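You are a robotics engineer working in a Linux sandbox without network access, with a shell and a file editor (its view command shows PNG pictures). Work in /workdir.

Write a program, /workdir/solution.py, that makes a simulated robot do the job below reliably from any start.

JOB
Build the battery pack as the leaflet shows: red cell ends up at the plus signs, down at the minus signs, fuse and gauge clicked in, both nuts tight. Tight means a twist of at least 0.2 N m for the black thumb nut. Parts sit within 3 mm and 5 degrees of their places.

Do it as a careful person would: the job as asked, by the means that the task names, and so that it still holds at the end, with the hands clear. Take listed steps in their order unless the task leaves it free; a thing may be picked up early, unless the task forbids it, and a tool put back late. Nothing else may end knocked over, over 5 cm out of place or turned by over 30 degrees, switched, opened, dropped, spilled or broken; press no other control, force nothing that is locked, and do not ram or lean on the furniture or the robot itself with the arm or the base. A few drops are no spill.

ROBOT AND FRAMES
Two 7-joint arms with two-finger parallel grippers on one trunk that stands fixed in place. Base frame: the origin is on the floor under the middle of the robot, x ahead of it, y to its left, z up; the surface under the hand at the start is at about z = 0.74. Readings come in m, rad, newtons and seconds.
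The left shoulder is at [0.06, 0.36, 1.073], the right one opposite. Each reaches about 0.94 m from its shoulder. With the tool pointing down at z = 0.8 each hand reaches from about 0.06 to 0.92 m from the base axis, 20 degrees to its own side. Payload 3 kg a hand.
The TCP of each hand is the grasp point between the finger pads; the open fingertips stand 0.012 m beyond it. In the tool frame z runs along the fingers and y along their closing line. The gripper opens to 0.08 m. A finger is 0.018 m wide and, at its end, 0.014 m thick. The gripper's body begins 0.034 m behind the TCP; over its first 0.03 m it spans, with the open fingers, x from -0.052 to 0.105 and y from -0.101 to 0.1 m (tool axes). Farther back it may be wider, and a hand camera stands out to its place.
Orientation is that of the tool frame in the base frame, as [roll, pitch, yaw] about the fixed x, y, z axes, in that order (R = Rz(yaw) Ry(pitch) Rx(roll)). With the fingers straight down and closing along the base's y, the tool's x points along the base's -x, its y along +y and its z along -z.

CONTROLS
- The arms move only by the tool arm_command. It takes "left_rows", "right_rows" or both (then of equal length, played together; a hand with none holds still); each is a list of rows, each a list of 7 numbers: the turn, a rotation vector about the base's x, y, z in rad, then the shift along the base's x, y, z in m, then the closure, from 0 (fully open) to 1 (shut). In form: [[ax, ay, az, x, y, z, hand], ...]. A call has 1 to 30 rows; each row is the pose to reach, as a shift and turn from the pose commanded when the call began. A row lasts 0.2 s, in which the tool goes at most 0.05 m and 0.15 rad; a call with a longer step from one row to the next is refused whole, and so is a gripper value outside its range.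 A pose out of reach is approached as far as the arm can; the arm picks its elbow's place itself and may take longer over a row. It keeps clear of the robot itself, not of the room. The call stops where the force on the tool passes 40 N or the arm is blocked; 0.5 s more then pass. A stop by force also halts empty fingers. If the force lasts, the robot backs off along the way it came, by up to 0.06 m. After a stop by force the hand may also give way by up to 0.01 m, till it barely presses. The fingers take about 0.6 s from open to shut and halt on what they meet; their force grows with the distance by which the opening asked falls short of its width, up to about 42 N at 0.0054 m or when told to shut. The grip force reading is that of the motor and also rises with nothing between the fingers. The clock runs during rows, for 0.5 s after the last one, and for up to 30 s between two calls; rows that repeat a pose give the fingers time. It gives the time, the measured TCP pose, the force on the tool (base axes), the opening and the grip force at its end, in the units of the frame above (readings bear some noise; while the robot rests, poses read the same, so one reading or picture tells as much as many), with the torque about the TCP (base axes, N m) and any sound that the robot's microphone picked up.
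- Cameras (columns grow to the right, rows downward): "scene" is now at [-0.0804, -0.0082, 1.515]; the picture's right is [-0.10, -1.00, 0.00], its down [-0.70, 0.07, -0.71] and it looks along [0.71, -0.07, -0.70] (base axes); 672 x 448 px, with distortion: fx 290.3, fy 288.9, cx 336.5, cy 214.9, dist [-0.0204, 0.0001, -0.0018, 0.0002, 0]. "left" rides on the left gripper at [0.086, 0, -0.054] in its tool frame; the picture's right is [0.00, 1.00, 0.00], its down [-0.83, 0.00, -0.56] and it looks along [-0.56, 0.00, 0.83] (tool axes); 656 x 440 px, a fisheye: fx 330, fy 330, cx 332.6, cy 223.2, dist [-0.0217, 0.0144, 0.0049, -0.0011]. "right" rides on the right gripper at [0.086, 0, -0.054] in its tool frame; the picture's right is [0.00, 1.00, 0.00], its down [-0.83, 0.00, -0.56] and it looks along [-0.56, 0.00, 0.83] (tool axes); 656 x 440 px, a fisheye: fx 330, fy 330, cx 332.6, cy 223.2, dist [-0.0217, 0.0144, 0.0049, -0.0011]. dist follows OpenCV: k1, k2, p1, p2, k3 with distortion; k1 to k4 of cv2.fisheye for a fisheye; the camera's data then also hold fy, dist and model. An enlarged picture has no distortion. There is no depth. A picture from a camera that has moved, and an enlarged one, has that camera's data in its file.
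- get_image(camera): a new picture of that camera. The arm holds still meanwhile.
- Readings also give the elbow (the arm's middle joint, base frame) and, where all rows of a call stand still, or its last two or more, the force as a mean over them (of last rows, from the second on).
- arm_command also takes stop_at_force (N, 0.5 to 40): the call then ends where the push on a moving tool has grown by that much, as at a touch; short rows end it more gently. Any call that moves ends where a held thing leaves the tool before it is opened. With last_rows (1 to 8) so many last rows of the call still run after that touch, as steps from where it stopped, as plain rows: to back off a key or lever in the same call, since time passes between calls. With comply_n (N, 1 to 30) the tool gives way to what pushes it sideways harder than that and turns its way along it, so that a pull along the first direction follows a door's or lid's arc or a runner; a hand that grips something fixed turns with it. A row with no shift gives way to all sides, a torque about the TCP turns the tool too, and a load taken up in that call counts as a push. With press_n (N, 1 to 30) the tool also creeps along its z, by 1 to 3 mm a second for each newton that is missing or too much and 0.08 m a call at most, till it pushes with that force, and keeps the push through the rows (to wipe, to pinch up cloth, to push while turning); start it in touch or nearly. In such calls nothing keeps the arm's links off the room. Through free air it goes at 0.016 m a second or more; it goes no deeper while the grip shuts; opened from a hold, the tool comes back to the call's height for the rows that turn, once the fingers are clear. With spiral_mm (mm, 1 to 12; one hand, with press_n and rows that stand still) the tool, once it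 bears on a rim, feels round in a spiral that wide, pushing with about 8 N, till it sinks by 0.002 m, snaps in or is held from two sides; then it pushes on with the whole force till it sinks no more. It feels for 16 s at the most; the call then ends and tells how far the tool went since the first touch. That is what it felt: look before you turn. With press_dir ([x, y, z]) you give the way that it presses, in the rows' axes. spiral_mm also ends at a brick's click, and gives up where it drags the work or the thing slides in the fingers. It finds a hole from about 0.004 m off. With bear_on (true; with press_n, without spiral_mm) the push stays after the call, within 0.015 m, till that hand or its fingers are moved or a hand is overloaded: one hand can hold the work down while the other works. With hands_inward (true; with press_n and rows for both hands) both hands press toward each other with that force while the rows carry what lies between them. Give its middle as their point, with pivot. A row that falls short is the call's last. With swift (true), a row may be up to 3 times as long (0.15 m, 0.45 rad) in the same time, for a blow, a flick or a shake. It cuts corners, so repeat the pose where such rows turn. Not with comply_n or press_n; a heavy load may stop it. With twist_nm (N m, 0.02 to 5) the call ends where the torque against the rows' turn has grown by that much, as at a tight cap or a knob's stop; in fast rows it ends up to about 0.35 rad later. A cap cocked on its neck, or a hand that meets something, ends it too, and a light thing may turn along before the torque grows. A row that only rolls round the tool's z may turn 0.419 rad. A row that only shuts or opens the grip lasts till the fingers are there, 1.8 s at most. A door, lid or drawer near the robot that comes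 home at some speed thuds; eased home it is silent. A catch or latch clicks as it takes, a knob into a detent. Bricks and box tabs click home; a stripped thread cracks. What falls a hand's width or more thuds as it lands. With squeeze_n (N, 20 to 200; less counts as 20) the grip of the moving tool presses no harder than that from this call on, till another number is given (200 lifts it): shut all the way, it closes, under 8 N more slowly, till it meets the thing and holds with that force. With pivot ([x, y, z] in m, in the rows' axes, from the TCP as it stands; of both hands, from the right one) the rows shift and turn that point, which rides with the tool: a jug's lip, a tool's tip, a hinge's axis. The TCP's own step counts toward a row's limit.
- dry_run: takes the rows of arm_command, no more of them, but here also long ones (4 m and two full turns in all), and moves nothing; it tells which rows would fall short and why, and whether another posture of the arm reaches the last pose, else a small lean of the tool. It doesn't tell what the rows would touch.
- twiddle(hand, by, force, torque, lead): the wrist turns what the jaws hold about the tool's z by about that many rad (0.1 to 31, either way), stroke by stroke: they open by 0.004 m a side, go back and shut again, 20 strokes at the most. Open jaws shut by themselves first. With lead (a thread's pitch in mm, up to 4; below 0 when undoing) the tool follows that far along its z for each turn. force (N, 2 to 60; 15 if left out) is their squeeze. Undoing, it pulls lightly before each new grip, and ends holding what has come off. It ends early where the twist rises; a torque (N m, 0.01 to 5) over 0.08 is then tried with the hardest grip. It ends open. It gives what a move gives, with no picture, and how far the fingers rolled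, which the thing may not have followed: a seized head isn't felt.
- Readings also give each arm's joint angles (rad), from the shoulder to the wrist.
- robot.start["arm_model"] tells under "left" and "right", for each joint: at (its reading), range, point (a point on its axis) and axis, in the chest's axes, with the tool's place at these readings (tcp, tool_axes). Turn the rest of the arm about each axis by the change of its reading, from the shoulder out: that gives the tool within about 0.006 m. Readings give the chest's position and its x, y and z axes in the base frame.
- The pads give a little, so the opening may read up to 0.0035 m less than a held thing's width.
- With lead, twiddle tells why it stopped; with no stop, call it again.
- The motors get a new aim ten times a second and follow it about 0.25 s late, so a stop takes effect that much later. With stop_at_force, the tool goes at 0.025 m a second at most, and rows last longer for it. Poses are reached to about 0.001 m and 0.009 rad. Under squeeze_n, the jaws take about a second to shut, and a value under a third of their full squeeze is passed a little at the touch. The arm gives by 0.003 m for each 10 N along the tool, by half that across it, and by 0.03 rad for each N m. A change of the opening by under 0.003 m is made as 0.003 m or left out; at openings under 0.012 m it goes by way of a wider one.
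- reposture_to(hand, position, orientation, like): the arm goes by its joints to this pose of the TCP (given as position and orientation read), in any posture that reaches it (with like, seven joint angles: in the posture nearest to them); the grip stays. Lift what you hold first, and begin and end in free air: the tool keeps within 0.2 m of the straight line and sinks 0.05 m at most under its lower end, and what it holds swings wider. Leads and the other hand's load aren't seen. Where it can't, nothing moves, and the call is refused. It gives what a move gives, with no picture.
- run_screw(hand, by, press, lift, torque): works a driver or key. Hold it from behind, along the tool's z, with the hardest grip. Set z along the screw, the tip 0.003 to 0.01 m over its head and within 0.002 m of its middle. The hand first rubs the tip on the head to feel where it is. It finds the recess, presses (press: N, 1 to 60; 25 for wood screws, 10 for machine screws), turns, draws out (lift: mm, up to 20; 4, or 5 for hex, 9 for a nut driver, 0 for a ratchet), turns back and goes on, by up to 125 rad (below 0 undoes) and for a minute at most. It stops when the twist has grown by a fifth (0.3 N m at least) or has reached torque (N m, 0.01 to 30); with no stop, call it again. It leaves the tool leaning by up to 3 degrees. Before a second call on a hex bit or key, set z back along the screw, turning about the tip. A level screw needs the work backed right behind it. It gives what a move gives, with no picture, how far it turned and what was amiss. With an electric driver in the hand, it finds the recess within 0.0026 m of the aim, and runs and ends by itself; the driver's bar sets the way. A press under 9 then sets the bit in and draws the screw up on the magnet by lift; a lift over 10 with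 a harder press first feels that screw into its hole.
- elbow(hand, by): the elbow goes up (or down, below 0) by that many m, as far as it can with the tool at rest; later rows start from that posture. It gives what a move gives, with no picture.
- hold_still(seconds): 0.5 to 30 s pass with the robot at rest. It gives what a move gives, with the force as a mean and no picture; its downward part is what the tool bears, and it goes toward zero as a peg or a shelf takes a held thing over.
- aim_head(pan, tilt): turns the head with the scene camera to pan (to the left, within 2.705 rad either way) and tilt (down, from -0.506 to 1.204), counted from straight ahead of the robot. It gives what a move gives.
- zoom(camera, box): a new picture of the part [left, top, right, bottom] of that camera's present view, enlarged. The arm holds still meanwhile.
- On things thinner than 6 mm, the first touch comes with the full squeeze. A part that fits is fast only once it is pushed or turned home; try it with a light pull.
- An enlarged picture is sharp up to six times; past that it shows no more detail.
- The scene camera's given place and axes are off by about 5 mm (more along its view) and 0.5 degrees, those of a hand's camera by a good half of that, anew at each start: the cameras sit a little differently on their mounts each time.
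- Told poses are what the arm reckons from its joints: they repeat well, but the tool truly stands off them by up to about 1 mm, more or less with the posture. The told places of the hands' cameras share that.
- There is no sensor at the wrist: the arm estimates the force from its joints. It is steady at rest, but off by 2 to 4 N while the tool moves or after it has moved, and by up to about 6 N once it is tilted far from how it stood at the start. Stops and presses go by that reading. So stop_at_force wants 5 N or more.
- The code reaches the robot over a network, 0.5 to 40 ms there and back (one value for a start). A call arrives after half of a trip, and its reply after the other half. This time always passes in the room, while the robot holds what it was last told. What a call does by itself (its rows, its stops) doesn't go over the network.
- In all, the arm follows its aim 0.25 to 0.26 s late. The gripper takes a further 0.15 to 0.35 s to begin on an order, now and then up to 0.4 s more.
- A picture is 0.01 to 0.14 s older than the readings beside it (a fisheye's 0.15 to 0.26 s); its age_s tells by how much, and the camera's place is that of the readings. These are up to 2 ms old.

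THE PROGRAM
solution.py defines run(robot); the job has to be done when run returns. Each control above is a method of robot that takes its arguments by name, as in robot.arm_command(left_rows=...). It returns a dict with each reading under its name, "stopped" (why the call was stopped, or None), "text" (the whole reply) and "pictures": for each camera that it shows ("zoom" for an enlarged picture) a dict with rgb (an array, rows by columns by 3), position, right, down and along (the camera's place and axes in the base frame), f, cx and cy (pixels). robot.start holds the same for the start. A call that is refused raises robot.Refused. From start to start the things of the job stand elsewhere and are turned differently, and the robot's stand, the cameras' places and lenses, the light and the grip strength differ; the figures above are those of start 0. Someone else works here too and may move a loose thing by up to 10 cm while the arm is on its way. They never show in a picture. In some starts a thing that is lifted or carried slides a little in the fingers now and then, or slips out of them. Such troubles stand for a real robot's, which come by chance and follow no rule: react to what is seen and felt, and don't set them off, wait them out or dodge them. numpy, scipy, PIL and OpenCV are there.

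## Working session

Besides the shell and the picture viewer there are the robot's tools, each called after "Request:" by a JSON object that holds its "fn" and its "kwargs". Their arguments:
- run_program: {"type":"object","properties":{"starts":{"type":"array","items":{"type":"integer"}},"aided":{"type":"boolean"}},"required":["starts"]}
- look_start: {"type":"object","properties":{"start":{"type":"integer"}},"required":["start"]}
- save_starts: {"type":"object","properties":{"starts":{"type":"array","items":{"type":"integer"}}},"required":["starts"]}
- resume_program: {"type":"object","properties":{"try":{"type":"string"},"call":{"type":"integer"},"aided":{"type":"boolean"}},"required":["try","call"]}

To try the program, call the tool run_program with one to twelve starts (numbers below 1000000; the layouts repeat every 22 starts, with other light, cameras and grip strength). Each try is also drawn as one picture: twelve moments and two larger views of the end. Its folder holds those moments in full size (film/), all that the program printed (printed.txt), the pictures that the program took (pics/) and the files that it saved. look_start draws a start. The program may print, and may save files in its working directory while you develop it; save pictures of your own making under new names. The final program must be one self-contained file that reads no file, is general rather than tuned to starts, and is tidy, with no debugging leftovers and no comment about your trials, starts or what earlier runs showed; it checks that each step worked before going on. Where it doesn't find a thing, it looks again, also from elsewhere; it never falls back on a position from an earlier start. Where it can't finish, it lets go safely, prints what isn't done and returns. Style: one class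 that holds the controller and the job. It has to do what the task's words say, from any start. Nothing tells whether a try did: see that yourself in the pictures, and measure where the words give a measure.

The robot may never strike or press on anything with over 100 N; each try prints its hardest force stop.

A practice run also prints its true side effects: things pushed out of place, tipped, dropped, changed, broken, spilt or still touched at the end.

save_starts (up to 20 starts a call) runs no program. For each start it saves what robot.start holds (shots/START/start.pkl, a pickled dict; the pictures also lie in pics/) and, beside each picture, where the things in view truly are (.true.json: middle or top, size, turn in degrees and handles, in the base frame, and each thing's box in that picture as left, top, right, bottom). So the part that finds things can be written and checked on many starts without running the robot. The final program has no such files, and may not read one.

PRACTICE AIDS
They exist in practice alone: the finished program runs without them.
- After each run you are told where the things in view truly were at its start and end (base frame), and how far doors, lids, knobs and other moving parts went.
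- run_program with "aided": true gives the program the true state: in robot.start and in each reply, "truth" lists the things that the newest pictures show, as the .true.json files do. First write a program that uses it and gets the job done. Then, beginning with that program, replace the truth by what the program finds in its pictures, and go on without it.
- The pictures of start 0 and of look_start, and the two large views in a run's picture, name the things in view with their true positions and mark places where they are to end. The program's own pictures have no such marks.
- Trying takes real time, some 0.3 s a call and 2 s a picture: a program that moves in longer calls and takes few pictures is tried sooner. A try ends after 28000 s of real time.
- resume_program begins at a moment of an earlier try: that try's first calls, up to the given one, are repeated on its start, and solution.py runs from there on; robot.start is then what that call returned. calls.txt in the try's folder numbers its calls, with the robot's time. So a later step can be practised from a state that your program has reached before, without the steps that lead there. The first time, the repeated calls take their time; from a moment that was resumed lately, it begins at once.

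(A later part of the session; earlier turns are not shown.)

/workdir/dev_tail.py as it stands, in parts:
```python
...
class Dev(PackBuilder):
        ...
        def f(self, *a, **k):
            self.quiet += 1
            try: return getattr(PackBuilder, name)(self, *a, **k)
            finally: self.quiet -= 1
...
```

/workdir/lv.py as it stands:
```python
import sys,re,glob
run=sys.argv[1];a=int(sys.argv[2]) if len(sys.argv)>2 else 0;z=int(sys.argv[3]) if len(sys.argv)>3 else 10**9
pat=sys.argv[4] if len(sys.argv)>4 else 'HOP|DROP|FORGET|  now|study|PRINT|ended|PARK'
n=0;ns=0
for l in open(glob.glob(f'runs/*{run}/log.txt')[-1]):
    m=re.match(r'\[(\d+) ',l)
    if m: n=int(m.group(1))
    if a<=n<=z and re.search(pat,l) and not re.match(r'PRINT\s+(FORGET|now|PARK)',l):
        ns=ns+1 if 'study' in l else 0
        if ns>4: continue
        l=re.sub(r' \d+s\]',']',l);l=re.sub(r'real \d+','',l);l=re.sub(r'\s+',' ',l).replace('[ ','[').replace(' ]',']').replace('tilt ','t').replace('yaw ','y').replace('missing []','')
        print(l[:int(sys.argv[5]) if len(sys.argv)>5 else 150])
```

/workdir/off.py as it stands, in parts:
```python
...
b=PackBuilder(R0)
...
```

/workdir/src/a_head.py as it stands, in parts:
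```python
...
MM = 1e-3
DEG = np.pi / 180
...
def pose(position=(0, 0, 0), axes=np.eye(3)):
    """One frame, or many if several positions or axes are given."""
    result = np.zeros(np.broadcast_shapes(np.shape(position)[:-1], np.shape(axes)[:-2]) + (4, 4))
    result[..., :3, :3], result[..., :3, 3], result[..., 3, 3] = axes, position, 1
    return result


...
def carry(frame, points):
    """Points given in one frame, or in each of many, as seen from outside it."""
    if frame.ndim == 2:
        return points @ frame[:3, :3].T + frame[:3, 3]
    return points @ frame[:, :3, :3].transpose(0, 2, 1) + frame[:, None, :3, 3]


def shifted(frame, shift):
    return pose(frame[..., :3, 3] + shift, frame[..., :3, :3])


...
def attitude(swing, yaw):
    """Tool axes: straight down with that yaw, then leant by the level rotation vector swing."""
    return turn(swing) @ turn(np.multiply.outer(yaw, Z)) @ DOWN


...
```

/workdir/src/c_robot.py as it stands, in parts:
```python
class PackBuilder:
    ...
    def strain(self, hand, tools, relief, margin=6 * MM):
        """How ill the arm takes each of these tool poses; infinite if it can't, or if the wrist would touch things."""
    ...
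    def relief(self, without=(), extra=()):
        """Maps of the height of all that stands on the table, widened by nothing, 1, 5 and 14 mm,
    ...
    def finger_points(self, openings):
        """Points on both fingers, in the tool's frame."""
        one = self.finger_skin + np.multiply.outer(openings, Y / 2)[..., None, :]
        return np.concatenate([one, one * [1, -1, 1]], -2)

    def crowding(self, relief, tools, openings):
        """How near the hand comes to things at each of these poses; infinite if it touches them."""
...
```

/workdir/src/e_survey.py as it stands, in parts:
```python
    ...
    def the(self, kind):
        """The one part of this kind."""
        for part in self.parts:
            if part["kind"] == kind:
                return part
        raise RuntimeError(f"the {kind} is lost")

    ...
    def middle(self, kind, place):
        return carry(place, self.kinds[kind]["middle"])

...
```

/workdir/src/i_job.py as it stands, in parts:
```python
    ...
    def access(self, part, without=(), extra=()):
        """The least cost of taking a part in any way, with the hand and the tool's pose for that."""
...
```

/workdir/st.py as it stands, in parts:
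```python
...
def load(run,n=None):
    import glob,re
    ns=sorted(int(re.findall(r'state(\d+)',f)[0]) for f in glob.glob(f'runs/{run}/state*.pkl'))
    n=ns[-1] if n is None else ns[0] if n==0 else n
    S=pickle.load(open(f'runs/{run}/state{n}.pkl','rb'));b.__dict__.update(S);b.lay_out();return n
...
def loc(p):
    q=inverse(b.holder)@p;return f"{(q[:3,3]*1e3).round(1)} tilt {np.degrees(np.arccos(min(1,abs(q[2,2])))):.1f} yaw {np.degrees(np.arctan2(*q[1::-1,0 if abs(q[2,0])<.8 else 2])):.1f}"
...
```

```bash
cd /workdir; python lv.py 058_start83 160 185 '' 200 | grep -v "STATE"; echo; python lv.py 058_start85 376 470 '' 230 | grep -v " fit \|STATE" | head -40; sed -n 372,380p runs/058_start85/calls.txt | cut -c1-200;  python lv.py 058_start87 68 84 'study|HOP' 170
```

```text
[161] lower short -0.06 xy [-0.5 -0.1] F [0.4 3.1 0.5] 
[162] lower short 0.34 xy [-0.5 -0.3] F [1. 2.4 1.7] 
[163] jaws 0.00 -> 5.60 
[165] grip holder v 165 best 0.80 n 1 moved [0.4 -0.1 -0.5] [-0.3 0.2 -0.] 
[167] lower STOP short 8.10 xy [-0.5 0.4] F [0.8 1.6 -1.9] 
[168] jaws 13.80 -> 13.60 
[171] jaws 0.00 -> 0.00 
[173] stoptext stopped in row 14 (left hand): the force on the tool changed by as much as was asked; the commanded pose now lies on the row's line, as far along as the tool got 
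[173] lower STOP short 4.52 xy [-0.2 0.] F [-0.2 3.9 1.4] 
[174] reply: the force on the tool passed its limit at 40 N (the readings are from after the stop) {} 
[174] stoptext stopped in row 10 (left hand): the force on the tool passed its limit at 40 N (the readings are from after the stop); the commanded pose is now the measured one 
[176] jaws 13.80 -> 14.00 
[178] locate v 178 0.87 [0.3 0.2 0.1] t0.1 y-0.1 off 0.30 
[178] ended [0.3 0.2 0.1] t0.1 y-0.1 built 
[178] HOP cell left goal cost 0.00 lean 0 0 from [-324.6 -176.5 32.5] t0.0 y90.0 
[180] fit cell v 180 0.80 moved [-0.2 0.3 -0.] [-0. -0. 0.] 
[182] lower short 0.37 xy [0.2 -0.] F [1. 2.1 1.7] 
[183] lower short -0.03 xy [0.4 0.4] F [1. 2.5 -1.3] 
[184] jaws 0.00 -> 17.80 

[376] reply: the force on the tool passed its limit at 44 N (the readings are from after the stop) {} 
[376] stoptext stopped in row 3 (right hand): the force on the tool passed its limit at 44 N (the readings are from after the stop); the commanded pose is now the measured one 
[377] reply: the force on the tool passed its limit at 40 N (the readings are from after the stop) {} 
[377] stoptext stopped in row 1 (right hand): the force on the tool passed its limit at 40 N (the readings are from after the stop); the commanded pose is now the measured one 
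PRINT the left hand was stopped on its way: stopped in row 3 (right hand): the force on the tool passed its limit at 44 N (the readings are from after the stop); the commanded pose is now the measured one 
[378] PARK 
[381] stoptext stopped in row 24 (right hand): the force on the tool changed by as much as was asked; the commanded pose now lies on the row's line, as far along as the tool got 
[381] lower STOP short 10.61 xy [-1.3 0.2] F [-0.2 1.3 0.2] 
[382] jaws 25.70 -> 25.80 
[383] jaws 25.80 -> 25.80 
[385] locate v 385 0.14 [-99.6 -128.9 13.9] t6.8 y28.4 off 2.85 
[385] route right True [1.7, 0.5] 
[390] elbow left 0.34 [0.3 0.7 0.2 1.7 -0.1 0.7 -0.2] tool moved 0.47 
[392] locate v 388 392 0.11 [-101. -130.9 11.] t4.3 y29.1 off 2.46 
[392] FORGET fuse [-100.1 -131.5 13.2] t6.0 y30.1 
[399] study fuse [-96.9 -136.7 2.8] t89.7 y29.1 0.77 
[399] now fuse [-96.9 -136.7 2.7] t90.0 y29.1  
[399] ended [-100.1 -131.5 13.2] t6.0 y30.1 
[399] HOP fuse right nest cost 10.66 lean 46 38 from [-96.9 -136.7 2.7] t90.0 y29.1 
[399] route right True [1.5, 1.5, 1.5, 1.5, 1.5, 1.5, 1.5, 1.5, 1.4, 1.7, 1.5, 1.5, 1.5, 1.5, 1.5, 1.5, 1.5, 1.5, 1.5, 1.5, 1.5, 1.6, 1.5, 1.5, 1.4, 7.9, 1.4, 1.3, 7.8, 1.3, 4.6, 6.3, 6.2, 1.2, 1.4, 2.5] 
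[402] elbow right 0.53 [0.7 0.9 -0.2 1.9 -0.2 -0.5 -2.8] tool moved 0.79 
[406] lower short -0.11 xy [-0.1 -0.] F [0.3 0.1 1.9] 
[407] lower short 1.19 xy [0.5 0.6] F [0.4 0.1 3.3] 
[409] jaws 0.00 -> 18.00 
[409] route right True [1.0, 1.0, 1.0, 1.0, 1.0, 1.0, 1.0, 1.0, 1.0, 1.4, 1.0, 1.0, 1.4, 1.4, 1.1, 1.1, 1.4, 1.1, 1.6, 1.4, 1.1, 1.0, 1.4, 1.1, 1.0, 1.0, 1.0, 1.0, 1.0, 1.0, 1.0, 1.0, 1.0, 6.9, 1.0, 1.0] 
[412] grip fuse v 412 best 0.85 n 2 moved [2.8 0.6 4.1] [0.2 0.3 -0.1] 
[413] line_up 0.96 tip [1. -0.7 1.7] [0.5 0.1 0.3] values [-1.2 -0. -0.3 -0. -0.1 0.1 -0.2 0. 0. 0.2 0.2 0.1 0. 0. 0. 0. 0. 0.] 
[418] line_up 0.93 tip [-0.9 1.7 3.7] [-0.7 0. -0.3] values [0.4 0.7 -0.2 -0. -0.2 -0.1 -0.1 -0.1 -0.2 -0. -1. -0.2 0.9 -1. 1.2 -0.1 -0. 0.] 
[421] line_up 0.91 tip [0.9 0.5 0.2] [-0.1 0. -0.] values [-0.3 -0.5 0.1 -0. -0. -0. -0.4 0.2 -0. 0. 0.1 -0.2 -0. 0.2 0.3 0.1 -0. -0.] 
[431] fed 6.1:1(0.1,-0.1|-1,2) 5.3:0(0.3,0.0|-1,2) 4.5:1(0.0,0.0|-1,1) 3.1:1(0.1,-0.1|0,1) 3.2:1(0.1,-0.1|0,1) 2.4:0(0.2,-0.1|0,1) 1.8:2(-0.2,-0.1|2,2) 0.5:2(-0.5,-0.3|1,2) -0.7:1(-0.3,-0.3|-0,3) 
[431] feed -> True 
[432] jaws 26.60 -> 26.70 
[435] locate v 435 0.99 [165.1 -35.9 8.6] t0.2 y-0.1 off 0.89 
[435] ended [165.1 -35.9 8.6] t0.2 y-0.1 
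[435] HOP fuse right goal cost 0.47 lean 14 14 from [165.1 -35.9 8.6] t0.2 y-0.1 
[439] lower short -0.00 xy [-0.9 0.1] F [-0.2 0.3 1.] 
[440] lower short 0.30 xy [-0.9 0.2] F [0.3 0.1 0.7] 
[441] jaws 0.00 -> 4.10 
[443] grip fuse v 443 best 0.88 n 1 moved [0.3 0.1 0.7] [1. -0. 0.5] 
[444] line_up 0.95 tip [-0.9 -1. 9.] [1.1 1. -0.6] values [0. 0.1 0.2 0.1 0.2 -0. 0. 0.7 -0.2 0.8 -0.1 -0.1 0. 0. 0. 0. 0. 0.] 
372 738.4 s zoom
373 738.5 s zoom
374 739.9 s arm_command
375 739.9 s zoom
376 741.1 s arm_command
377 741.8 s arm_command
378 743.1 s arm_command
379 744.5 s arm_command
380 748.3 s arm_command
[68] study gauge [119.4 -78.9 3.4] t57.8 y-13.6 0.35 
[77] study gauge [-93.8 -100.8 12.6] t83.2 y-162.6 0.15 
```

```bash
cd /workdir; export OMP_NUM_THREADS=1; cat > m7.py <<'E'
exec(open('st.py').read())
B=pickle.load(open('bad0.pkl','rb'))+pickle.load(open('bad1.pkl','rb'))
L,Dn,Yw=np.mgrid[0:71:5,-90:91:10,-180:180:15].reshape(3,-1)*DEG
A=attitude(np.stack([L*np.sin(Dn),-L*np.cos(Dn),0*L],1),Yw)
F=b.finger_points(0.0);W=carry(pose(axes=A),F);low=W[np.arange(len(A)),W[...,2].argmin(1)]
def test(part,rel,margin=6*MM):
    kind=part['kind'];top=carry(part['place'],b.models[kind]['extent'])[:,2].max();c=b.middle(kind,part['place']);best=(np.inf,)
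    T=pose(np.append(c[:2],top)-low,A)
    for h in b.SIDES:
        s=np.maximum(b.strain(h,T,rel,margin),b.strain(h,shifted(T,.03*Z),rel,margin));ok=np.flatnonzero(np.isfinite(s))
        if len(ok):
            s=s[ok]+b.crowding(rel,T[ok],np.zeros(len(ok)));i=ok[s.argmin()]
            best=min(best,(round(s.min(),1),h,int(np.isfinite(s).sum()),int(L[i]/DEG+.5),int(Dn[i]/DEG),int(Yw[i]/DEG)))
    return best
if sys.argv[1]=='0':
  for run in('058_start77','055_start98'):
    load(run);f=b.the('fuse');print(run,loc(f['place']),test(f,b.relief([f])),b.access(f,[b.the('holder')]+[p for p in b.parts if p['built']])[:2])
last=None
for n,(s,kind,parts,i) in enumerate(B):
    if n%2!=int(sys.argv[1]) or np.linalg.norm(parts[i]['place'][:2,3])>.93: continue
    if s!=last: load(f'052_start{s}' if s>10 else f'046_start{s+66}',0);last=s
    b.parts=parts;part=parts[i]
    print(s,kind,loc(part['place'])[:20],part['place'][:2,3].round(2),test(part,b.relief([q for q in parts if not q['built']])),'nopack',round(b.access(part,parts)[0],1),flush=True)
E
(timeout 550 python m7.py 0 > m0.txt & timeout 550 python m7.py 1 > m1.txt; wait); cat m0.txt m1.txt | sed 's/np.float64//'
```

```text
058_start77 [106.7 105.    2.7] tilt 90.0 yaw -112.4 ((0.9), 'right', 10, 40, 29, 0) (np.float64(2.1517431306303445), 'right')
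055_start98 [95.5 94.4  2.7] tilt 90.0 yaw 98.6 ((0.7), 'right', 20, 35, 29, 0) (np.float64(7.451821682447499), 'right')
0 link [-60.4 116.7   0. ]  [0.89 0.06] (inf,) nopack 1.8
4 link [-68.2  84.6   0. ]  [ 0.91 -0.03] (inf,) nopack inf
4 fuse [135.7   7.1   2.6]  [ 0.83 -0.24] ((0.0), 'right', 874, 10, 10, 59) nopack 0.1
14 fuse [196.2 156.7  -5.5]  [ 0.88 -0.15] ((0.0), 'right', 311, 30, 10, 45) nopack inf
14 fuse [104.8 151.1  -5.5]  [ 0.88 -0.06] ((0.7), 'right', 10, 40, 10, -165) nopack inf
18 link [-13.4 129.8   0. ]  [ 0.9  -0.04] (inf,) nopack inf
20 link [-43.3  67.5   0. ]  [0.79 0.04] ((0.6), 'left', 16, 20, -80, 14) nopack 0.0
20 fuse [ 259.5 -112.2    2. [ 0.61 -0.26] ((0.0), 'left', 957, 20, -50, -75) nopack inf
1 link [-57.8 113.9   0. ]  [0.89 0.06] (inf,) nopack 1.6
1 link [ 92.6 138.1   0. ]  [ 0.91 -0.09] (inf,) nopack inf
1 fuse [ 92.8 119.4   2.7]  [ 0.9  -0.09] ((0.6), 'right', 11, 40, 29, -180) nopack inf
1 fuse [83.2 78.2  2.7] til [ 0.85 -0.08] ((0.3), 'right', 29, 35, 59, -75) nopack 1.2
1 fuse [124.  112.    2.7]  [ 0.89 -0.12] ((0.0), 'right', 145, 35, 29, 0) nopack 1.8
3 fuse [237.  -61.5   2.6]  [ 0.61 -0.34] ((0.0), 'right', 2048, 5, 50, 45) nopack inf
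5 link [21.7 68.6  0. ] til [ 0.84 -0.12] (inf,) nopack 0.1
5 fuse [ 95.  -31.1   2.6]  [ 0.74 -0.19] ((0.3), 'right', 192, 25, 70, -90) nopack 0.0
11 fuse [183.2 135.5   0.4]  [ 0.91 -0.13] ((0.5), 'right', 35, 45, 10, -165) nopack inf
17 fuse [78.9 77.2  2.7] til [ 0.85 -0.03] ((1.1), 'right', 9, 40, 59, 105) nopack 0.5
19 fuse [167.2  -5.8   2.7]  [ 0.82 -0.27] ((0.0), 'right', 1606, 0, -90, 45) nopack 1.0
0 link [-81.5 127.8   0. ]  [0.9  0.08] ((1.5), 'left', 2, 45, -20, -165) nopack 4.6
4 link [102.7  74.2   0. ]  [ 0.9 -0.2] ((0.2), 'right', 55, 35, 40, 90) nopack 0.6
6 frame [-122.2   88.     0. [0.86 0.02] ((0.0), 'left', 218, 40, -20, -75) nopack 3.7
6 frame [-186.7  149.1    0. [0.92 0.09] (inf,) nopack inf
10 fuse [148.8 143.2   2.7]  [ 0.92 -0.1 ] (inf,) nopack inf
14 link [16.  77.7  0. ] til [0.8  0.03] (inf,) nopack 0.1
14 fuse [ 93.4 155.7  -5.5]  [ 0.88 -0.04] ((1.9), 'right', 2, 45, 0, -165) nopack inf
18 link [-72.7 105.    0. ]  [0.88 0.02] (inf,) nopack 2.9
18 link [-29.   76.4   0. ]  [ 0.85 -0.02] (inf,) nopack 0.7
20 link [-31.5 143.6   0. ]  [0.87 0.03] ((3.1), 'left', 3, 40, -59, -29) nopack 1.2
1 link [-47.5 135.1   0. ]  [0.91 0.05] (inf,) nopack inf
1 link [-7.3 94.6  0. ] til [0.87 0.01] (inf,) nopack 1.8
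1 link [ 64.1 126.3   0. ]  [ 0.9  -0.06] (inf,) nopack inf
1 fuse [ 89.1 139.3   0.4]  [ 0.92 -0.09] (inf,) nopack inf
1 fuse [ 83.1 111.    2.7]  [ 0.89 -0.08] ((1.2), 'right', 6, 40, 50, 14) nopack 2.9
1 fuse [73.  92.9  2.7] til [ 0.87 -0.07] ((1.2), 'right', 4, 35, 59, 14) nopack 1.8
5 link [-9.1 94.9  0. ] til [ 0.87 -0.09] (inf,) nopack 0.5
5 link [19.7 73.8  0. ] til [ 0.85 -0.12] (inf,) nopack 0.2
11 fuse [116.4 139.1   0.4]  [ 0.91 -0.07] (inf,) nopack inf
11 fuse [143.  134.8   0.4]  [ 0.91 -0.09] (inf,) nopack inf
13 link [-20.8  70.7   0. ]  [ 0.8  -0.08] (inf,) nopack 0.0
19 fuse [114.   50.4   2.7]  [ 0.88 -0.21] ((0.1), 'right', 128, 30, 50, 75) nopack 0.3
```

```bash
cd /workdir && ls && wc -l src/*.py && cat src/a_head.py src/b_shapes.py
```

```text
__pycache__
bad0.pkl
bad1.pkl
bak
build.py
c1.py
c2.py
d1.py
d2.py
d3.py
dev_tail.py
dimfit.py
dims.py
drop.py
e1.py
e2.py
e3.py
e_1.py
ed.py
ex.py
final_055.py
full.py
g1.py
g2.py
g3.py
g4.py
g5.py
g6.py
h1.py
ik.py
lg.py
lo.sh
lv.py
m0.txt
m1.py
m1.txt
m2.py
m3.py
m4.py
m5.py
m6.py
m7.py
mont.py
o1.py
o2.py
o3.py
o4.py
o5.py
o6.py
o7.py
o8.py
off.py
p1.py
p2.py
p3.py
p4.py
p5.py
p6.py
p7.py
pics
q1.py
q2.py
q3.py
q4.py
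q5.py
q6.py
q7.py
q8.py
q9.py
r1.py
runs
s1.py
shots
solution.py
src
st.py
start0
surveys.pkl
t1.py
t11.py
t12.py
t13.py
t2.py
t3.py
t4.py
t5.py
t6.py
t7.py
t8.py
t9.py
tr.py
tri.py
v
vf.py
vl.py
vp.py
vq.py
vu.py
w1.py
w2.py
w3.py
w4.py
w5.py
w6.py
w7.py
w8.py
w9.py
x1.py
x2.py
x3.py
x4.py
x5.py
x6.py
   203 src/a_head.py
   198 src/b_shapes.py
   426 src/c_robot.py
   155 src/d_vision.py
   344 src/e_survey.py
   146 src/f_plan.py
   191 src/g_handle.py
   178 src/h_plug.py
   223 src/i_job.py
     4 src/z_run.py
  2068 total
"""Builds the battery pack of the leaflet with two arms, guided by shape models of its parts.

The hand cameras find the holder, and then each loose part, by fitting the models' edges to their pictures.
A part goes to its seat in one or more hops; a hop takes it and puts it on a free spot (a stage), upright
into a foam block or the fuse's stand (a nest), or into the pack (its goal). Each hop ends with a look at
the part, and a part that is not where it should be is looked for and planned for anew.

Places and poses are 4 x 4 frames in the base frame, in m; the kit's measures are given in mm.
"""

from itertools import accumulate, product

import cv2
import numpy as np
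from scipy import ndimage
from scipy.optimize import least_squares
from scipy.spatial import ConvexHull, cKDTree
from scipy.spatial.transform import Rotation

MM = 1e-3
DEG = np.pi / 180
X, Y, Z = np.eye(3)
DOWN = np.diag([-1.0, 1.0, -1.0])

# An edge is sought where one of these mixes of log(R, G, B) falls from its inside to its outside.
ANY, DARK, LIGHT, GREEN, YELLOW, WARM, BLUE, TEAL, RED = range(9)
MIXES = np.array([[0, 0, 0], [-.33, -.33, -.33], [.33, .33, .33], [-.6, 1, -.4], [.5, .5, -1],
                  [1, 0, -1], [-1, 0, 1], [-1, 1, 0], [1, -1, 0]], np.float32)


def turn(vector):
    """The rotation matrix of a rotation vector."""
    return Rotation.from_rotvec(vector).as_matrix()


def turn_of(matrix):
    """The rotation vector of a matrix or a frame."""
    return Rotation.from_matrix(matrix[..., :3, :3]).as_rotvec()


def pose(position=(0, 0, 0), axes=np.eye(3)):
    """One frame, or many if several positions or axes are given."""
    result = np.zeros(np.broadcast_shapes(np.shape(position)[:-1], np.shape(axes)[:-2]) + (4, 4))
    result[..., :3, :3], result[..., :3, 3], result[..., 3, 3] = axes, position, 1
    return result


def spun(degrees):
    """Frames turned about z."""
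    return pose(axes=turn(np.multiply.outer(np.multiply(degrees, DEG), Z)))


def inverse(frame):
    return pose(-frame[:3, :3].T @ frame[:3, 3], frame[:3, :3].T)


def carry(frame, points):
    """Points given in one frame, or in each of many, as seen from outside it."""
    if frame.ndim == 2:
        return points @ frame[:3, :3].T + frame[:3, 3]
    return points @ frame[:, :3, :3].transpose(0, 2, 1) + frame[:, None, :3, 3]


def shifted(frame, shift):
    return pose(frame[..., :3, 3] + shift, frame[..., :3, :3])


def nudged(frame, change, about=None):
    """The frame shifted by change[:3] and turned by change[3:], at its own origin or in the frame about."""
    about = pose(frame[:3, 3]) if about is None else about
    return about @ pose(change[:3], turn(change[3:])) @ inverse(about) @ frame


def spreads(values):
    """Shifts in mm and turns in degrees, three of each by turns, in m and rad."""
    return np.multiply(values, np.resize(np.repeat([MM, DEG], 3), len(values)))


def unit(vectors):
    return vectors / (np.linalg.norm(vectors, axis=-1, keepdims=True) + 1e-12)


def oblong(length, width, z, at=(0, 0), radius=0.0):
    """A level rectangle with round corners, counterclockwise, in mm."""
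    points = []
    for quarter, corner in enumerate([(1, 1), (-1, 1), (-1, -1), (1, -1)]):
        middle = np.add(at, np.multiply(corner, (length / 2 - radius, width / 2 - radius)))
        for angle in (quarter + np.linspace(0, 1, 4 if radius else 1)) * np.pi / 2:
            points.append([*(middle + radius * np.array([np.cos(angle), np.sin(angle)])), z])
    return np.array(points)


def circle(diameter, z, at=(0, 0), sides=32):
    angle = np.arange(sides) * 2 * np.pi / sides
    return np.stack([at[0] + diameter / 2 * np.cos(angle), at[1] + diameter / 2 * np.sin(angle),
                     np.full(sides, z)], 1)


def block(length, width, low, high, at=(0, 0), radius=0.0, bevel=0.0):
    """The corners of an upright box with round or bevelled edges."""
    inner = (length - 2 * bevel, width - 2 * bevel)
    rings = [oblong(*inner, z, at, radius) for z in (low, high)]
    if bevel:
        rings += [oblong(*size, z, at) for z in (low + bevel, high - bevel)
                  for size in ((length, inner[1]), (inner[0], width))]
    return np.vstack(rings)


def rod(diameter, low, high, at=(0, 0), sides=32):
    """The corners of an upright cylinder."""
    return np.vstack([circle(diameter, z, at, sides) for z in (low, high)])


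def upright(loop, y):
    """A level loop stood up on the wall at y, facing away from the origin."""
    stood = np.stack([loop[:, 0], np.full(len(loop), y), loop[:, 1]], 1)
    return stood if y < 0 else stood[::-1]


def girth(points):
    """The middle one of the three extents of these points, from mm to m."""
    return np.median(np.ptp(points, axis=0)) * MM


def shape(solids, marks=(), bands=(), spacing=2.0):
    """A model from convex solids (corners, outline mix, crease mix), flat marks (loop, mix)
    and the edges of bands round its z axis (loop, the way out of the band, mix)."""
    planes, corners, lines = [], [], []
    for points, rim, crease in solids:
        hull = ConvexHull(points)
        planes.append(np.unique(hull.equations.round(6), axis=0) * [1, 1, 1, MM])
        corners.append(points[hull.vertices] * MM)
        for face, neighbours in enumerate(hull.neighbors):
            for skipped, other in enumerate(neighbours):
                one, two = hull.equations[face, :3], hull.equations[other, :3]
                if other > face and one @ two < 0.9999 and rim is not None:
                    start, end = points[np.delete(hull.simplices[face], skipped)]
                    sharp = crease is not None and one @ two < 0.5
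                    lines.append((start, end, one, two, one + two, rim, crease if sharp else -1, girth(points)))
    for loop, mix in marks:
        following = np.roll(loop, -1, axis=0)
        normal = unit(np.cross(loop, following).sum(0))
        lines += [(start, end, normal, normal, np.cross(end - start, normal), -1, mix, girth(loop))
                  for start, end in zip(loop, following)]
    for loop, out, mix in bands:
        for start, end in zip(loop, np.roll(loop, -1, axis=0)):
            normal = unit((start + end) * [1, 1, 0])
            lines.append((start, end, normal, normal, out, -1, mix, girth(loop)))
    samples = []
    for start, end, *rest in lines:
        length = np.linalg.norm(end - start)
        count = max(1, round(length / spacing))
        samples += [((start + (end - start) * (k + 0.5) / count) * MM, (end - start) / length, *rest,
                     length / count / spacing) for k in range(count)]
    names = ("point", "tangent", "face1", "face2", "out", "rim", "crease", "girth", "weight")
    model = {name: np.array(column) for name, column in zip(names, zip(*samples))}
    return dict(model, planes=planes, corners=corners, extent=np.vstack(corners))


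def fluted(model, count, depth):
    """The model with a groove of this depth in each of the sides of its first solid, whose outline is dark."""
    points, planes = model["point"], model["planes"][0]
    wave = abs(np.cos(count / 2 * np.arctan2(points[:, 1], points[:, 0]))) ** 3 * (model["rim"] == DARK)
    points -= depth * MM * wave[:, None] * unit(points * [1, 1, 0])
    planes[:, 3] += 1.1 * depth * MM * np.linalg.norm(planes[:, :2], axis=1)
    return model


def skin(solids, spacing):
    """Points spread over the surfaces of convex solids (corners in m), their corners among them."""
    points = [np.vstack(solids)]
    for corners in solids:
        for a, b, c in corners[ConvexHull(corners).simplices]:
            count = int(2 * max(np.linalg.norm(side) for side in (b - a, c - a, c - b)) / spacing) + 1
            one, two = (share.ravel() / count for share in np.indices((count + 1, count + 1)))
            points.append((a + one[:, None] * (b - a) + two[:, None] * (c - a))[one + two <= 1.001])
    points = np.vstack(points)
    first = np.unique(np.floor(points / spacing), axis=0, return_index=True)[1]
    return points[np.union1d(first, np.arange(sum(map(len, solids))))]


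def widened(heights, reach):
    """A map of heights in which all is wider by so many cells."""
    return cv2.dilate(heights, cv2.getStructuringElement(cv2.MORPH_ELLIPSE, (2 * reach + 1,) * 2))


def attitude(swing, yaw):
    """Tool axes: straight down with that yaw, then leant by the level rotation vector swing."""
    return turn(swing) @ turn(np.multiply.outer(yaw, Z)) @ DOWN


def swing_and_yaw(tool):
    """The inverse of attitude."""
    across = np.cross(-Z, tool[:3, 2])
    swing = unit(across) * np.arctan2(np.linalg.norm(across), -tool[2, 2])
    level = turn(-swing) @ tool[:3, :3] @ DOWN
    return swing, np.arctan2(level[1, 0], level[0, 0])


def wrapped(angle):
    return (angle + np.pi) % (2 * np.pi) - np.pi


# The kit, in mm. In each part's own frame x points right and y back as the leaflet shows it, z up.
POSTS = [(-62, 0), (62, 0)]
PEGS = [(-24, 0), (24, 0)]
PLUS_SLOTS = [(x, y) for x in (-36, 12) for y in (12, -12)]
MINUS_SLOTS = [(x, y) for x in (-12, 36) for y in (12, -12)]
FOAMS = [(x, y) for x in (-173, -227, -281, -335) for y in (-125, -63)]
FOAM_TOP = 22
FUSE_STAND = (165, -36.3, 9.4)
FUSE_SOCKET, GAUGE_SOCKET, SOCKET_TOP = (-34, -10), (34, -11), 10.6
SOCKETS = dict(fuse=FUSE_SOCKET, gauge=GAUGE_SOCKET)
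PINS = [(2.54 * k, 3) for k in range(-3, 4)] + [(-7.62, -3), (-5.08, -3)]
BLADES = [(-4.6, 0), (4.6, 0)]
MAT_TOP = 0.748
WALL = 0.65      # the hands stay within so many m to the right of the holder, as the table ends at a wall
FLIPPED, ON_BACK, ON_FRONT = (pose(axes=turn(X * angle * DEG)) for angle in (180, -90, 90))
FACES = np.array([pose(), FLIPPED, ON_BACK, ON_FRONT, ON_BACK @ spun(90), ON_BACK @ spun(-90)])
SEATS = dict(holder=0, cell=38.4, frame=59.5, link=71, board=80.6, fuse=91.2, gauge=91.2, hood=78.5, nut=110.5)
STEPS = [("holder", "holder", [(0, 0)], pose()),
         ("cells with the red end up", "cell", PLUS_SLOTS, pose()),
         ("cells with the red end down", "cell", MINUS_SLOTS, FLIPPED),
         ("frame", "frame", [(0, 0)], pose()), ("link plates", "link", PEGS, pose()),
         ("board", "board", [(0, 0)], pose()), ("fuse", "fuse", [FUSE_SOCKET], pose()),
         ("gauge", "gauge", [GAUGE_SOCKET], pose()), ("hood", "hood", [(0, 0)], pose()),
         ("thumb nuts", "nut", POSTS, pose())]
LOPSIDED = ("holder", "board", "hood")   # these look much the same, but are not, when turned end for end
FASTENERS = ("fuse", "gauge", "nut")     # these are home only once they have clicked or are tight
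THREAD = 6.2     # how far a nut runs down its post, at 1 mm a turn

STROKE = 90      # by how many degrees a nut is turned with one grip
ARC = np.linspace(0, STROKE, 13)
PLAY = 8 * MM    # by how much the jaws open wider than what they take
HOP = 3.0        # the cost of setting a part down on the way, against those of grips and postures
ROUGH = 2.5      # the cost of a grip in which the part may turn

# The hand, in mm in the tool's frame; a finger as it stands when shut.
CAMERA_AXES = np.array([[0, 1, 0], [-0.83, 0, -0.56], [-0.56, 0, 0.83]])
FINGER = [np.vstack([oblong(13, 14, 12, (0, 7)), block(18, 14, -6, 9.5, (0, 7))]),
          np.vstack([oblong(18, 6, -6, (0, 11)), block(21, 15.5, -37, -27, (0, 18.75))])]
PALM = [np.vstack([oblong(34, 180, -35), oblong(42, 204, -46), oblong(64, 204, -103)]),
        block(20, 30, -78, -44, (-42, 0)), block(24, 22, -21, 1) @ CAMERA_AXES + [86, 0, -54],
        np.vstack([oblong(9, 10, -61, (85, 0)), oblong(9, 10, -84, (28, 0))]),
        rod(100, -160, -103, sides=12), rod(150, -260, -170, sides=12)]
REACH = 0.7194   # from the shoulder to the wrist at full stretch
# The wrist and the forearm as balls of this radius, at so many m along the wrist's hinge and along the forearm.
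BALL, BALLS = 0.05, np.array([(0, 0), (0.04, 0), (0.08, 0), (0.08, -0.06), (0.08, -0.12), (0, -0.12)])


def make_models():
    """The shapes of the kit's parts and of the things that stand round them."""
    holder = shape(
        [(block(150, 64, 0, 6, radius=4), None, None), (block(104, 56, 6, 38, radius=5), DARK, ANY),
         (block(16, 15.6, 6, 15.5, (66, -20), bevel=1), YELLOW, None)]
        + [(rod(10.9, 6, 59, at, 24), DARK, ANY) for at in POSTS]
        + [(np.vstack([rod(5.8, 59, 115, at, 24), circle(3, 117, at, 24)]), ANY, None) for at in POSTS],
        [(circle(19, 38, at), DARK) for at in PLUS_SLOTS + MINUS_SLOTS]
        + [(upright(oblong(17.2, 17.3, 0, (x, 23.8), 2), -28), mix)
           for slots, mix in ((PLUS_SLOTS, RED), (MINUS_SLOTS, LIGHT)) for x, _ in slots[::2]])
    mat = shape([(block(768, 329, -8, 0, (0, -25), 8), None, None)],
                [(oblong(762.7, 323.4, 0, (0, -25), 6), YELLOW), (oblong(757.8, 317.8, 0, (0, -25), 4), BLUE)],
                spacing=10)
    stand = shape([(block(27, 14, -9, 0, radius=0.8), WARM, None)], [(oblong(6.1, 1.7, 0, at), DARK) for at in BLADES],
                  spacing=1)
    rails = shape([(block(30, 16, 0, 9.4, (232, -36)), WARM, None)]
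                  + [(block(6.3, 40, 0, 8, (x, -120)), WARM, None) for x in (191, 281)])
    foam = shape([(block(27.8, 27.8, 0, FOAM_TOP, radius=3), WARM, LIGHT)], [(circle(19.5, FOAM_TOP), DARK)],
                 spacing=1.5)
    cell = shape([(np.vstack([rod(18.4, -31.8, 31.3), rod(17, -32.5, 32)]), TEAL, None)],
                 [(circle(15.2, 32), RED), (circle(7.4, 32.05, sides=16), BLUE), (circle(14, -32.5)[::-1], RED)],
                 [(circle(18.41, 26), Z, RED), (circle(18.41, 21), -Z, RED)])
    frame = shape(
        [(block(144, 54, 0, 10, radius=4.7), ANY, LIGHT)] + [(rod(14, 10, 21, at, 24), ANY, None) for at in POSTS]
        + [(np.vstack([block(7, 7, 10, 17.5, at), oblong(4, 4, 20.2, at)]), ANY, None) for at in PEGS],
        [(circle(19.6, 10, at), ANY) for at in PLUS_SLOTS + MINUS_SLOTS]
        + [(circle(7, 21, at, 16), DARK) for at in POSTS])
    link = shape([(block(43, 43, 0, 1.5, radius=6), WARM, None), (block(18, 18, 1.5, 9.5, radius=2), ANY, ANY)],
                 [(oblong(7.7, 7.7, 9.5), DARK)], spacing=1.5)
    board = shape(
        [(block(140, 50, 0, 1.6, radius=3), GREEN, None), (block(22, 30, 1.6, 14.6), ANY, None),
         (block(24, 11.1, 1.6, SOCKET_TOP, FUSE_SOCKET, 1), DARK, ANY),
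         (block(28, 13, 1.6, SOCKET_TOP, GAUGE_SOCKET, 1), DARK, ANY)],
        [(circle(14.1, 1.6, at), WARM) for at in POSTS] + [(circle(6.9, 1.6, at, 16), BLUE) for at in POSTS]
        + [(oblong(5.9, 1.4, SOCKET_TOP, np.add(FUSE_SOCKET, at)), DARK) for at in BLADES]
        + [(oblong(1.4, 1.4, SOCKET_TOP, np.add(GAUGE_SOCKET, at)), DARK) for at in PINS])
    fuse = shape([(block(18.3, 4.5, 0, 10.2, bevel=0.3), BLUE, None),
                  (block(19.3, 5.3, 9.6, 12.4, bevel=0.5), BLUE, None)]
                 + [(block(5.25, 0.7, -7, 0.3, at), ANY, None) for at in BLADES],
                 [(oblong(1.5, 1.6, 12.45, (x, 0)), WARM) for x in (7.2, -7.2)], spacing=0.8)
    case = np.vstack([oblong(28 - 2 * inset, 12.9 - 2 * inset, z, radius=0.3 if inset else 0.9)
                      for inset, z in ((1.2, 0), (0, 1.2), (0, 11.7), (1.2, 12.9))])
    gauge = shape([(case, DARK, None)] + [(block(0.8, 0.8, -6.9, 0.3, at), ANY, None) for at in PINS],
                  [(oblong(3.9, 8.2, 13.1, (5 * k - 10, 0)), mix)
                   for k, mix in enumerate((RED, WARM, GREEN, GREEN, GREEN))], spacing=1.2)
    hood = shape([(block(148, 58, 0, 32, radius=4), YELLOW, ANY)],
                 [(circle(6.8, 32, at, 16), DARK) for at in POSTS]
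                 + [(oblong(55.8, 29.8, 32, (-16, 0)), DARK), (oblong(29.6, 13.7, 32, (34, -11), 1.5), DARK)])
    lobes = circle(1, 0, sides=72) * np.resize(23.45 - 1.15 * np.cos(np.arange(6) * np.pi / 3), (72, 1)) + 17.1 * Z
    knob = carry(spun(15), np.vstack([rod(26.25, 6.5, 16.1, sides=12), circle(24.6, 17.1, sides=12)]))
    nut = fluted(shape([(knob, DARK, None), (rod(15, 0, 6.5), WARM, None)], [(lobes, ANY)], spacing=1.1), 12, 0.7)
    lean = turn(X * 62 * DEG).T
    leaflet = shape([(np.vstack([oblong(420, 297, 0, (0, 148.5)) @ lean, oblong(420, 170, -2, (0, 86))]), LIGHT, None)],
                    [(oblong(133, 52.5, 0.1, (127.5, 45.8), 3) @ lean, YELLOW),
                     (oblong(50, 26.5, 0.1, (113, 44.8)) @ lean, DARK)], spacing=6)
    socket = shape([(block(26, 12, -9, 0), DARK, ANY)], spacing=1.5)
    return dict(leaflet=leaflet, holder=holder, mat=mat, stand=stand, rails=rails, foam=foam, socket=socket, cell=cell,
                frame=frame, link=link, board=board, fuse=fuse, gauge=gauge, hood=hood, nut=nut)


def pinches(point, closing, width, leans, cost=0.0, up=Z, lifts=(0,), rolls=(0,), sides=(1, -1)):
    """Ways to hold a part, as (tool frame in the part's frame, width, cost).

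    The pads close along closing, centred over point, their lowest corners level with it or lifts higher."""
    result = []
    for lift, lean, roll, side in product(lifts, leans, rolls, sides):
        along = turn(side * closing * lean * DEG) @ -up
        axes = np.stack([np.cross(side * closing, along), side * closing, along], 1) @ turn(X * roll * DEG)
        pad = np.vstack([oblong(size, width + 4, z - 3) for size, z in ((13, 12), (18, 9.5))]) @ axes.T
        centre = point + up * (lift - (pad @ up).min()) - 3 * axes[:, 2]
        result.append((pose(centre * MM, axes), width * MM,
                       cost + 0.3 * lift + 0.4 * (lean / 30) ** 2 + (roll / 8) ** 2))
    return result


def snatches(corners, up, low, leans, rolls=(0,), angles=range(0, 180, 15)):
    """Rough ways to hold these corners from any side, good enough to move a part to a better place."""
    result = []
    for angle in angles:
        closing = turn(up * angle * DEG) @ X
        across = np.cross(up, closing)
        reach = corners @ closing
        ends = [(corners[abs(reach - end) < 1.5] @ across).mean() for end in (reach.min(), reach.max())]
        point = closing * (reach.min() + reach.max()) / 2 + across * np.mean(ends) + up * low
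        skew = min(abs(ends[0] - ends[1]) / np.ptp(reach), 1)
        result += pinches(point, closing, np.ptp(reach), leans, 3 * skew, up, rolls=rolls)
    return result


def make_kinds(models):
    """For each kind of part: how many there are, its symmetry, the ways it rests, its colours,
    the things that are of a like colour, and its grips."""
    leans = (0, 7, -7, 14, -14, 22, -22, 30, -30, 38, -38, 46, -46)
    steep = (0, 15, -15, 30, -30, 40, -40, 45, -45, 50, -50)
    level, dark = [pose()], (0, -0.5, -0.5)
    darks = ("holder", "board", "hood", "nut", "gauge", "leaflet")
    warms = ("link", "hood", "foam", "stand", "rails", "leaflet")
    return dict(
        holder=dict(
            count=1, turns=1, rests=level, colours=[(dark, 0.45, 0.3)], like=darks,
            firm=[grip for at in POSTS for grip in pinches((*at, 92), X, 5.8, leans[:7])],
            touch=[grip for closing in spun(np.arange(-40, 41, 10))[:, :3, 1]
                   for grip in pinches((0, 0, 42), closing, 0, leans[:7])]),
        hood=dict(
            count=1, turns=1, rests=level, colours=[((0.5, 0.5, -1), 0.8, 0.4)], like=("link", "leaflet"),
            firm=[grip for x in (0, 20, -20, 38, -38, 55, -55)
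                  for grip in pinches((x, 0, 18), Y, 58, leans, abs(x) / 50)],
            rough=[grip for roll in (6, 12, 17)
                   for grip in pinches((0, 0, 3 + roll / 4), Y, 58 + roll / 3, steep[:5], rolls=(roll, -roll))]),
        board=dict(
            count=1, turns=1, rests=level, colours=[((-0.6, 1, -0.4), 0.14, 0.25)], like=("cell",),
            firm=pinches((0, 0, 3.5), Y, 30, leans) + pinches((0, 6, 5), X, 22, leans, 2)
            + [grip for x in (30, -30, 50, -50) for grip in pinches((x, 0, -3), Y, 50, leans, 2 + abs(x) / 50)]),
        frame=dict(
            count=1, turns=2, rests=level, colours=[((1, 0, 0), 0.3, 0.35)], like=warms,
            firm=[grip for x in (0, 20, 40) for grip in pinches((x, 0, 2.5), Y, 54, leans, x / 50)]
            + [grip for closing in (X, Y) for grip in pinches((24, 0, 11), closing, 7, leans, 3)],
            weak=pinches((58, 0, 2.5), Y, 54, leans, 1.2)),
        cell=dict(
            count=8, turns=24, rests=[pose(), FLIPPED], stands=level + list(spun(np.arange(0, 360, 45)) @ ON_BACK),
            nests=[(32.5, pose()), (32.5, FLIPPED)],
            lifts=(22, 25, 29), colours=[((-1, 1, 0), 0.12, 0.1)], like=("cell", "board"),
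            firm=[grip for up in (Z, -Z) for lean in leans
                  for grip in pinches(up * (12.5 - abs(lean) / 12), Y, 18.4, [lean], up=up, sides=[1])],
            weak=[grip for z in (15, -15) for grip in pinches((-7, 0, z), Y, 18.4, (38, -38, 45, -45), up=X)],
            rough=[grip for z, skew in product(range(-28, 29, 2), range(-16, 17, 4))
                   for grip in pinches((-6, 0, z), turn(X * skew * DEG) @ Y, 18.4 + abs(skew) / 4,
                                       (0,) if skew else (0, 20, -20), (z / 22) ** 2 + abs(skew) / 8, X)]),
        link=dict(
            count=2, turns=4, rests=level, colours=[((1, 0, -1), 0.6, 0.35)], like=warms,
            firm=pinches((0, 0, 2.7), Y, 18, leans, lifts=(0, 2), sides=[1]),
            rough=snatches(models["link"]["corners"][1] / MM, Z, 2.5, range(-48, 49, 6), (0, 8, -8),
                           range(0, 90, 15))),
        fuse=dict(
            count=1, turns=2, rests=[ON_FRONT, ON_BACK], colours=[((-1, 0, 1), 0.25, 0.25)], like=("cell",),
            firm=pinches((0, 0, 2.5), Y, 5, leans[:9], sides=[1]),
            weak=pinches(9 * Z - 1.7 * Y, X, 18.6, np.outer((1, -1), (0, 15, 30, 34, 40, 46, 50, 53)).ravel(), up=Y),
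            rough=snatches(np.vstack(models["fuse"]["corners"][:2]) / MM, Y, -1.7, leans[5:],
                           angles=range(-45, 46, 15))),
        nut=dict(
            count=2, turns=12, rests=level, colours=[(dark, 0.45, 0.5)], like=darks,
            firm=pinches((0, 0, 4), Y, 25.2, leans, sides=[1])),
        gauge=dict(
            count=1, turns=1, rests=[ON_FRONT], stands=[ON_FRONT, ON_BACK], nests=[(FOAM_TOP, pose())],
            colours=[(dark, 0.45, 0.45), ((0.7, 0.3, -1), 0.75, 0.03)], like=darks,
            firm=pinches((0, 0, 3), Y, 13, leans[:9]),
            weak=[grip for up in (Y, -Y) for grip in pinches(13 * Z - 5 * up, X, 28, steep, up=up, lifts=(0, 2, 4))],
            rough=[grip for up in (Y, -Y) for low in (-5, -1)
                   for grip in snatches(models["gauge"]["extent"] / MM, up, low, steep[:7])]))
```

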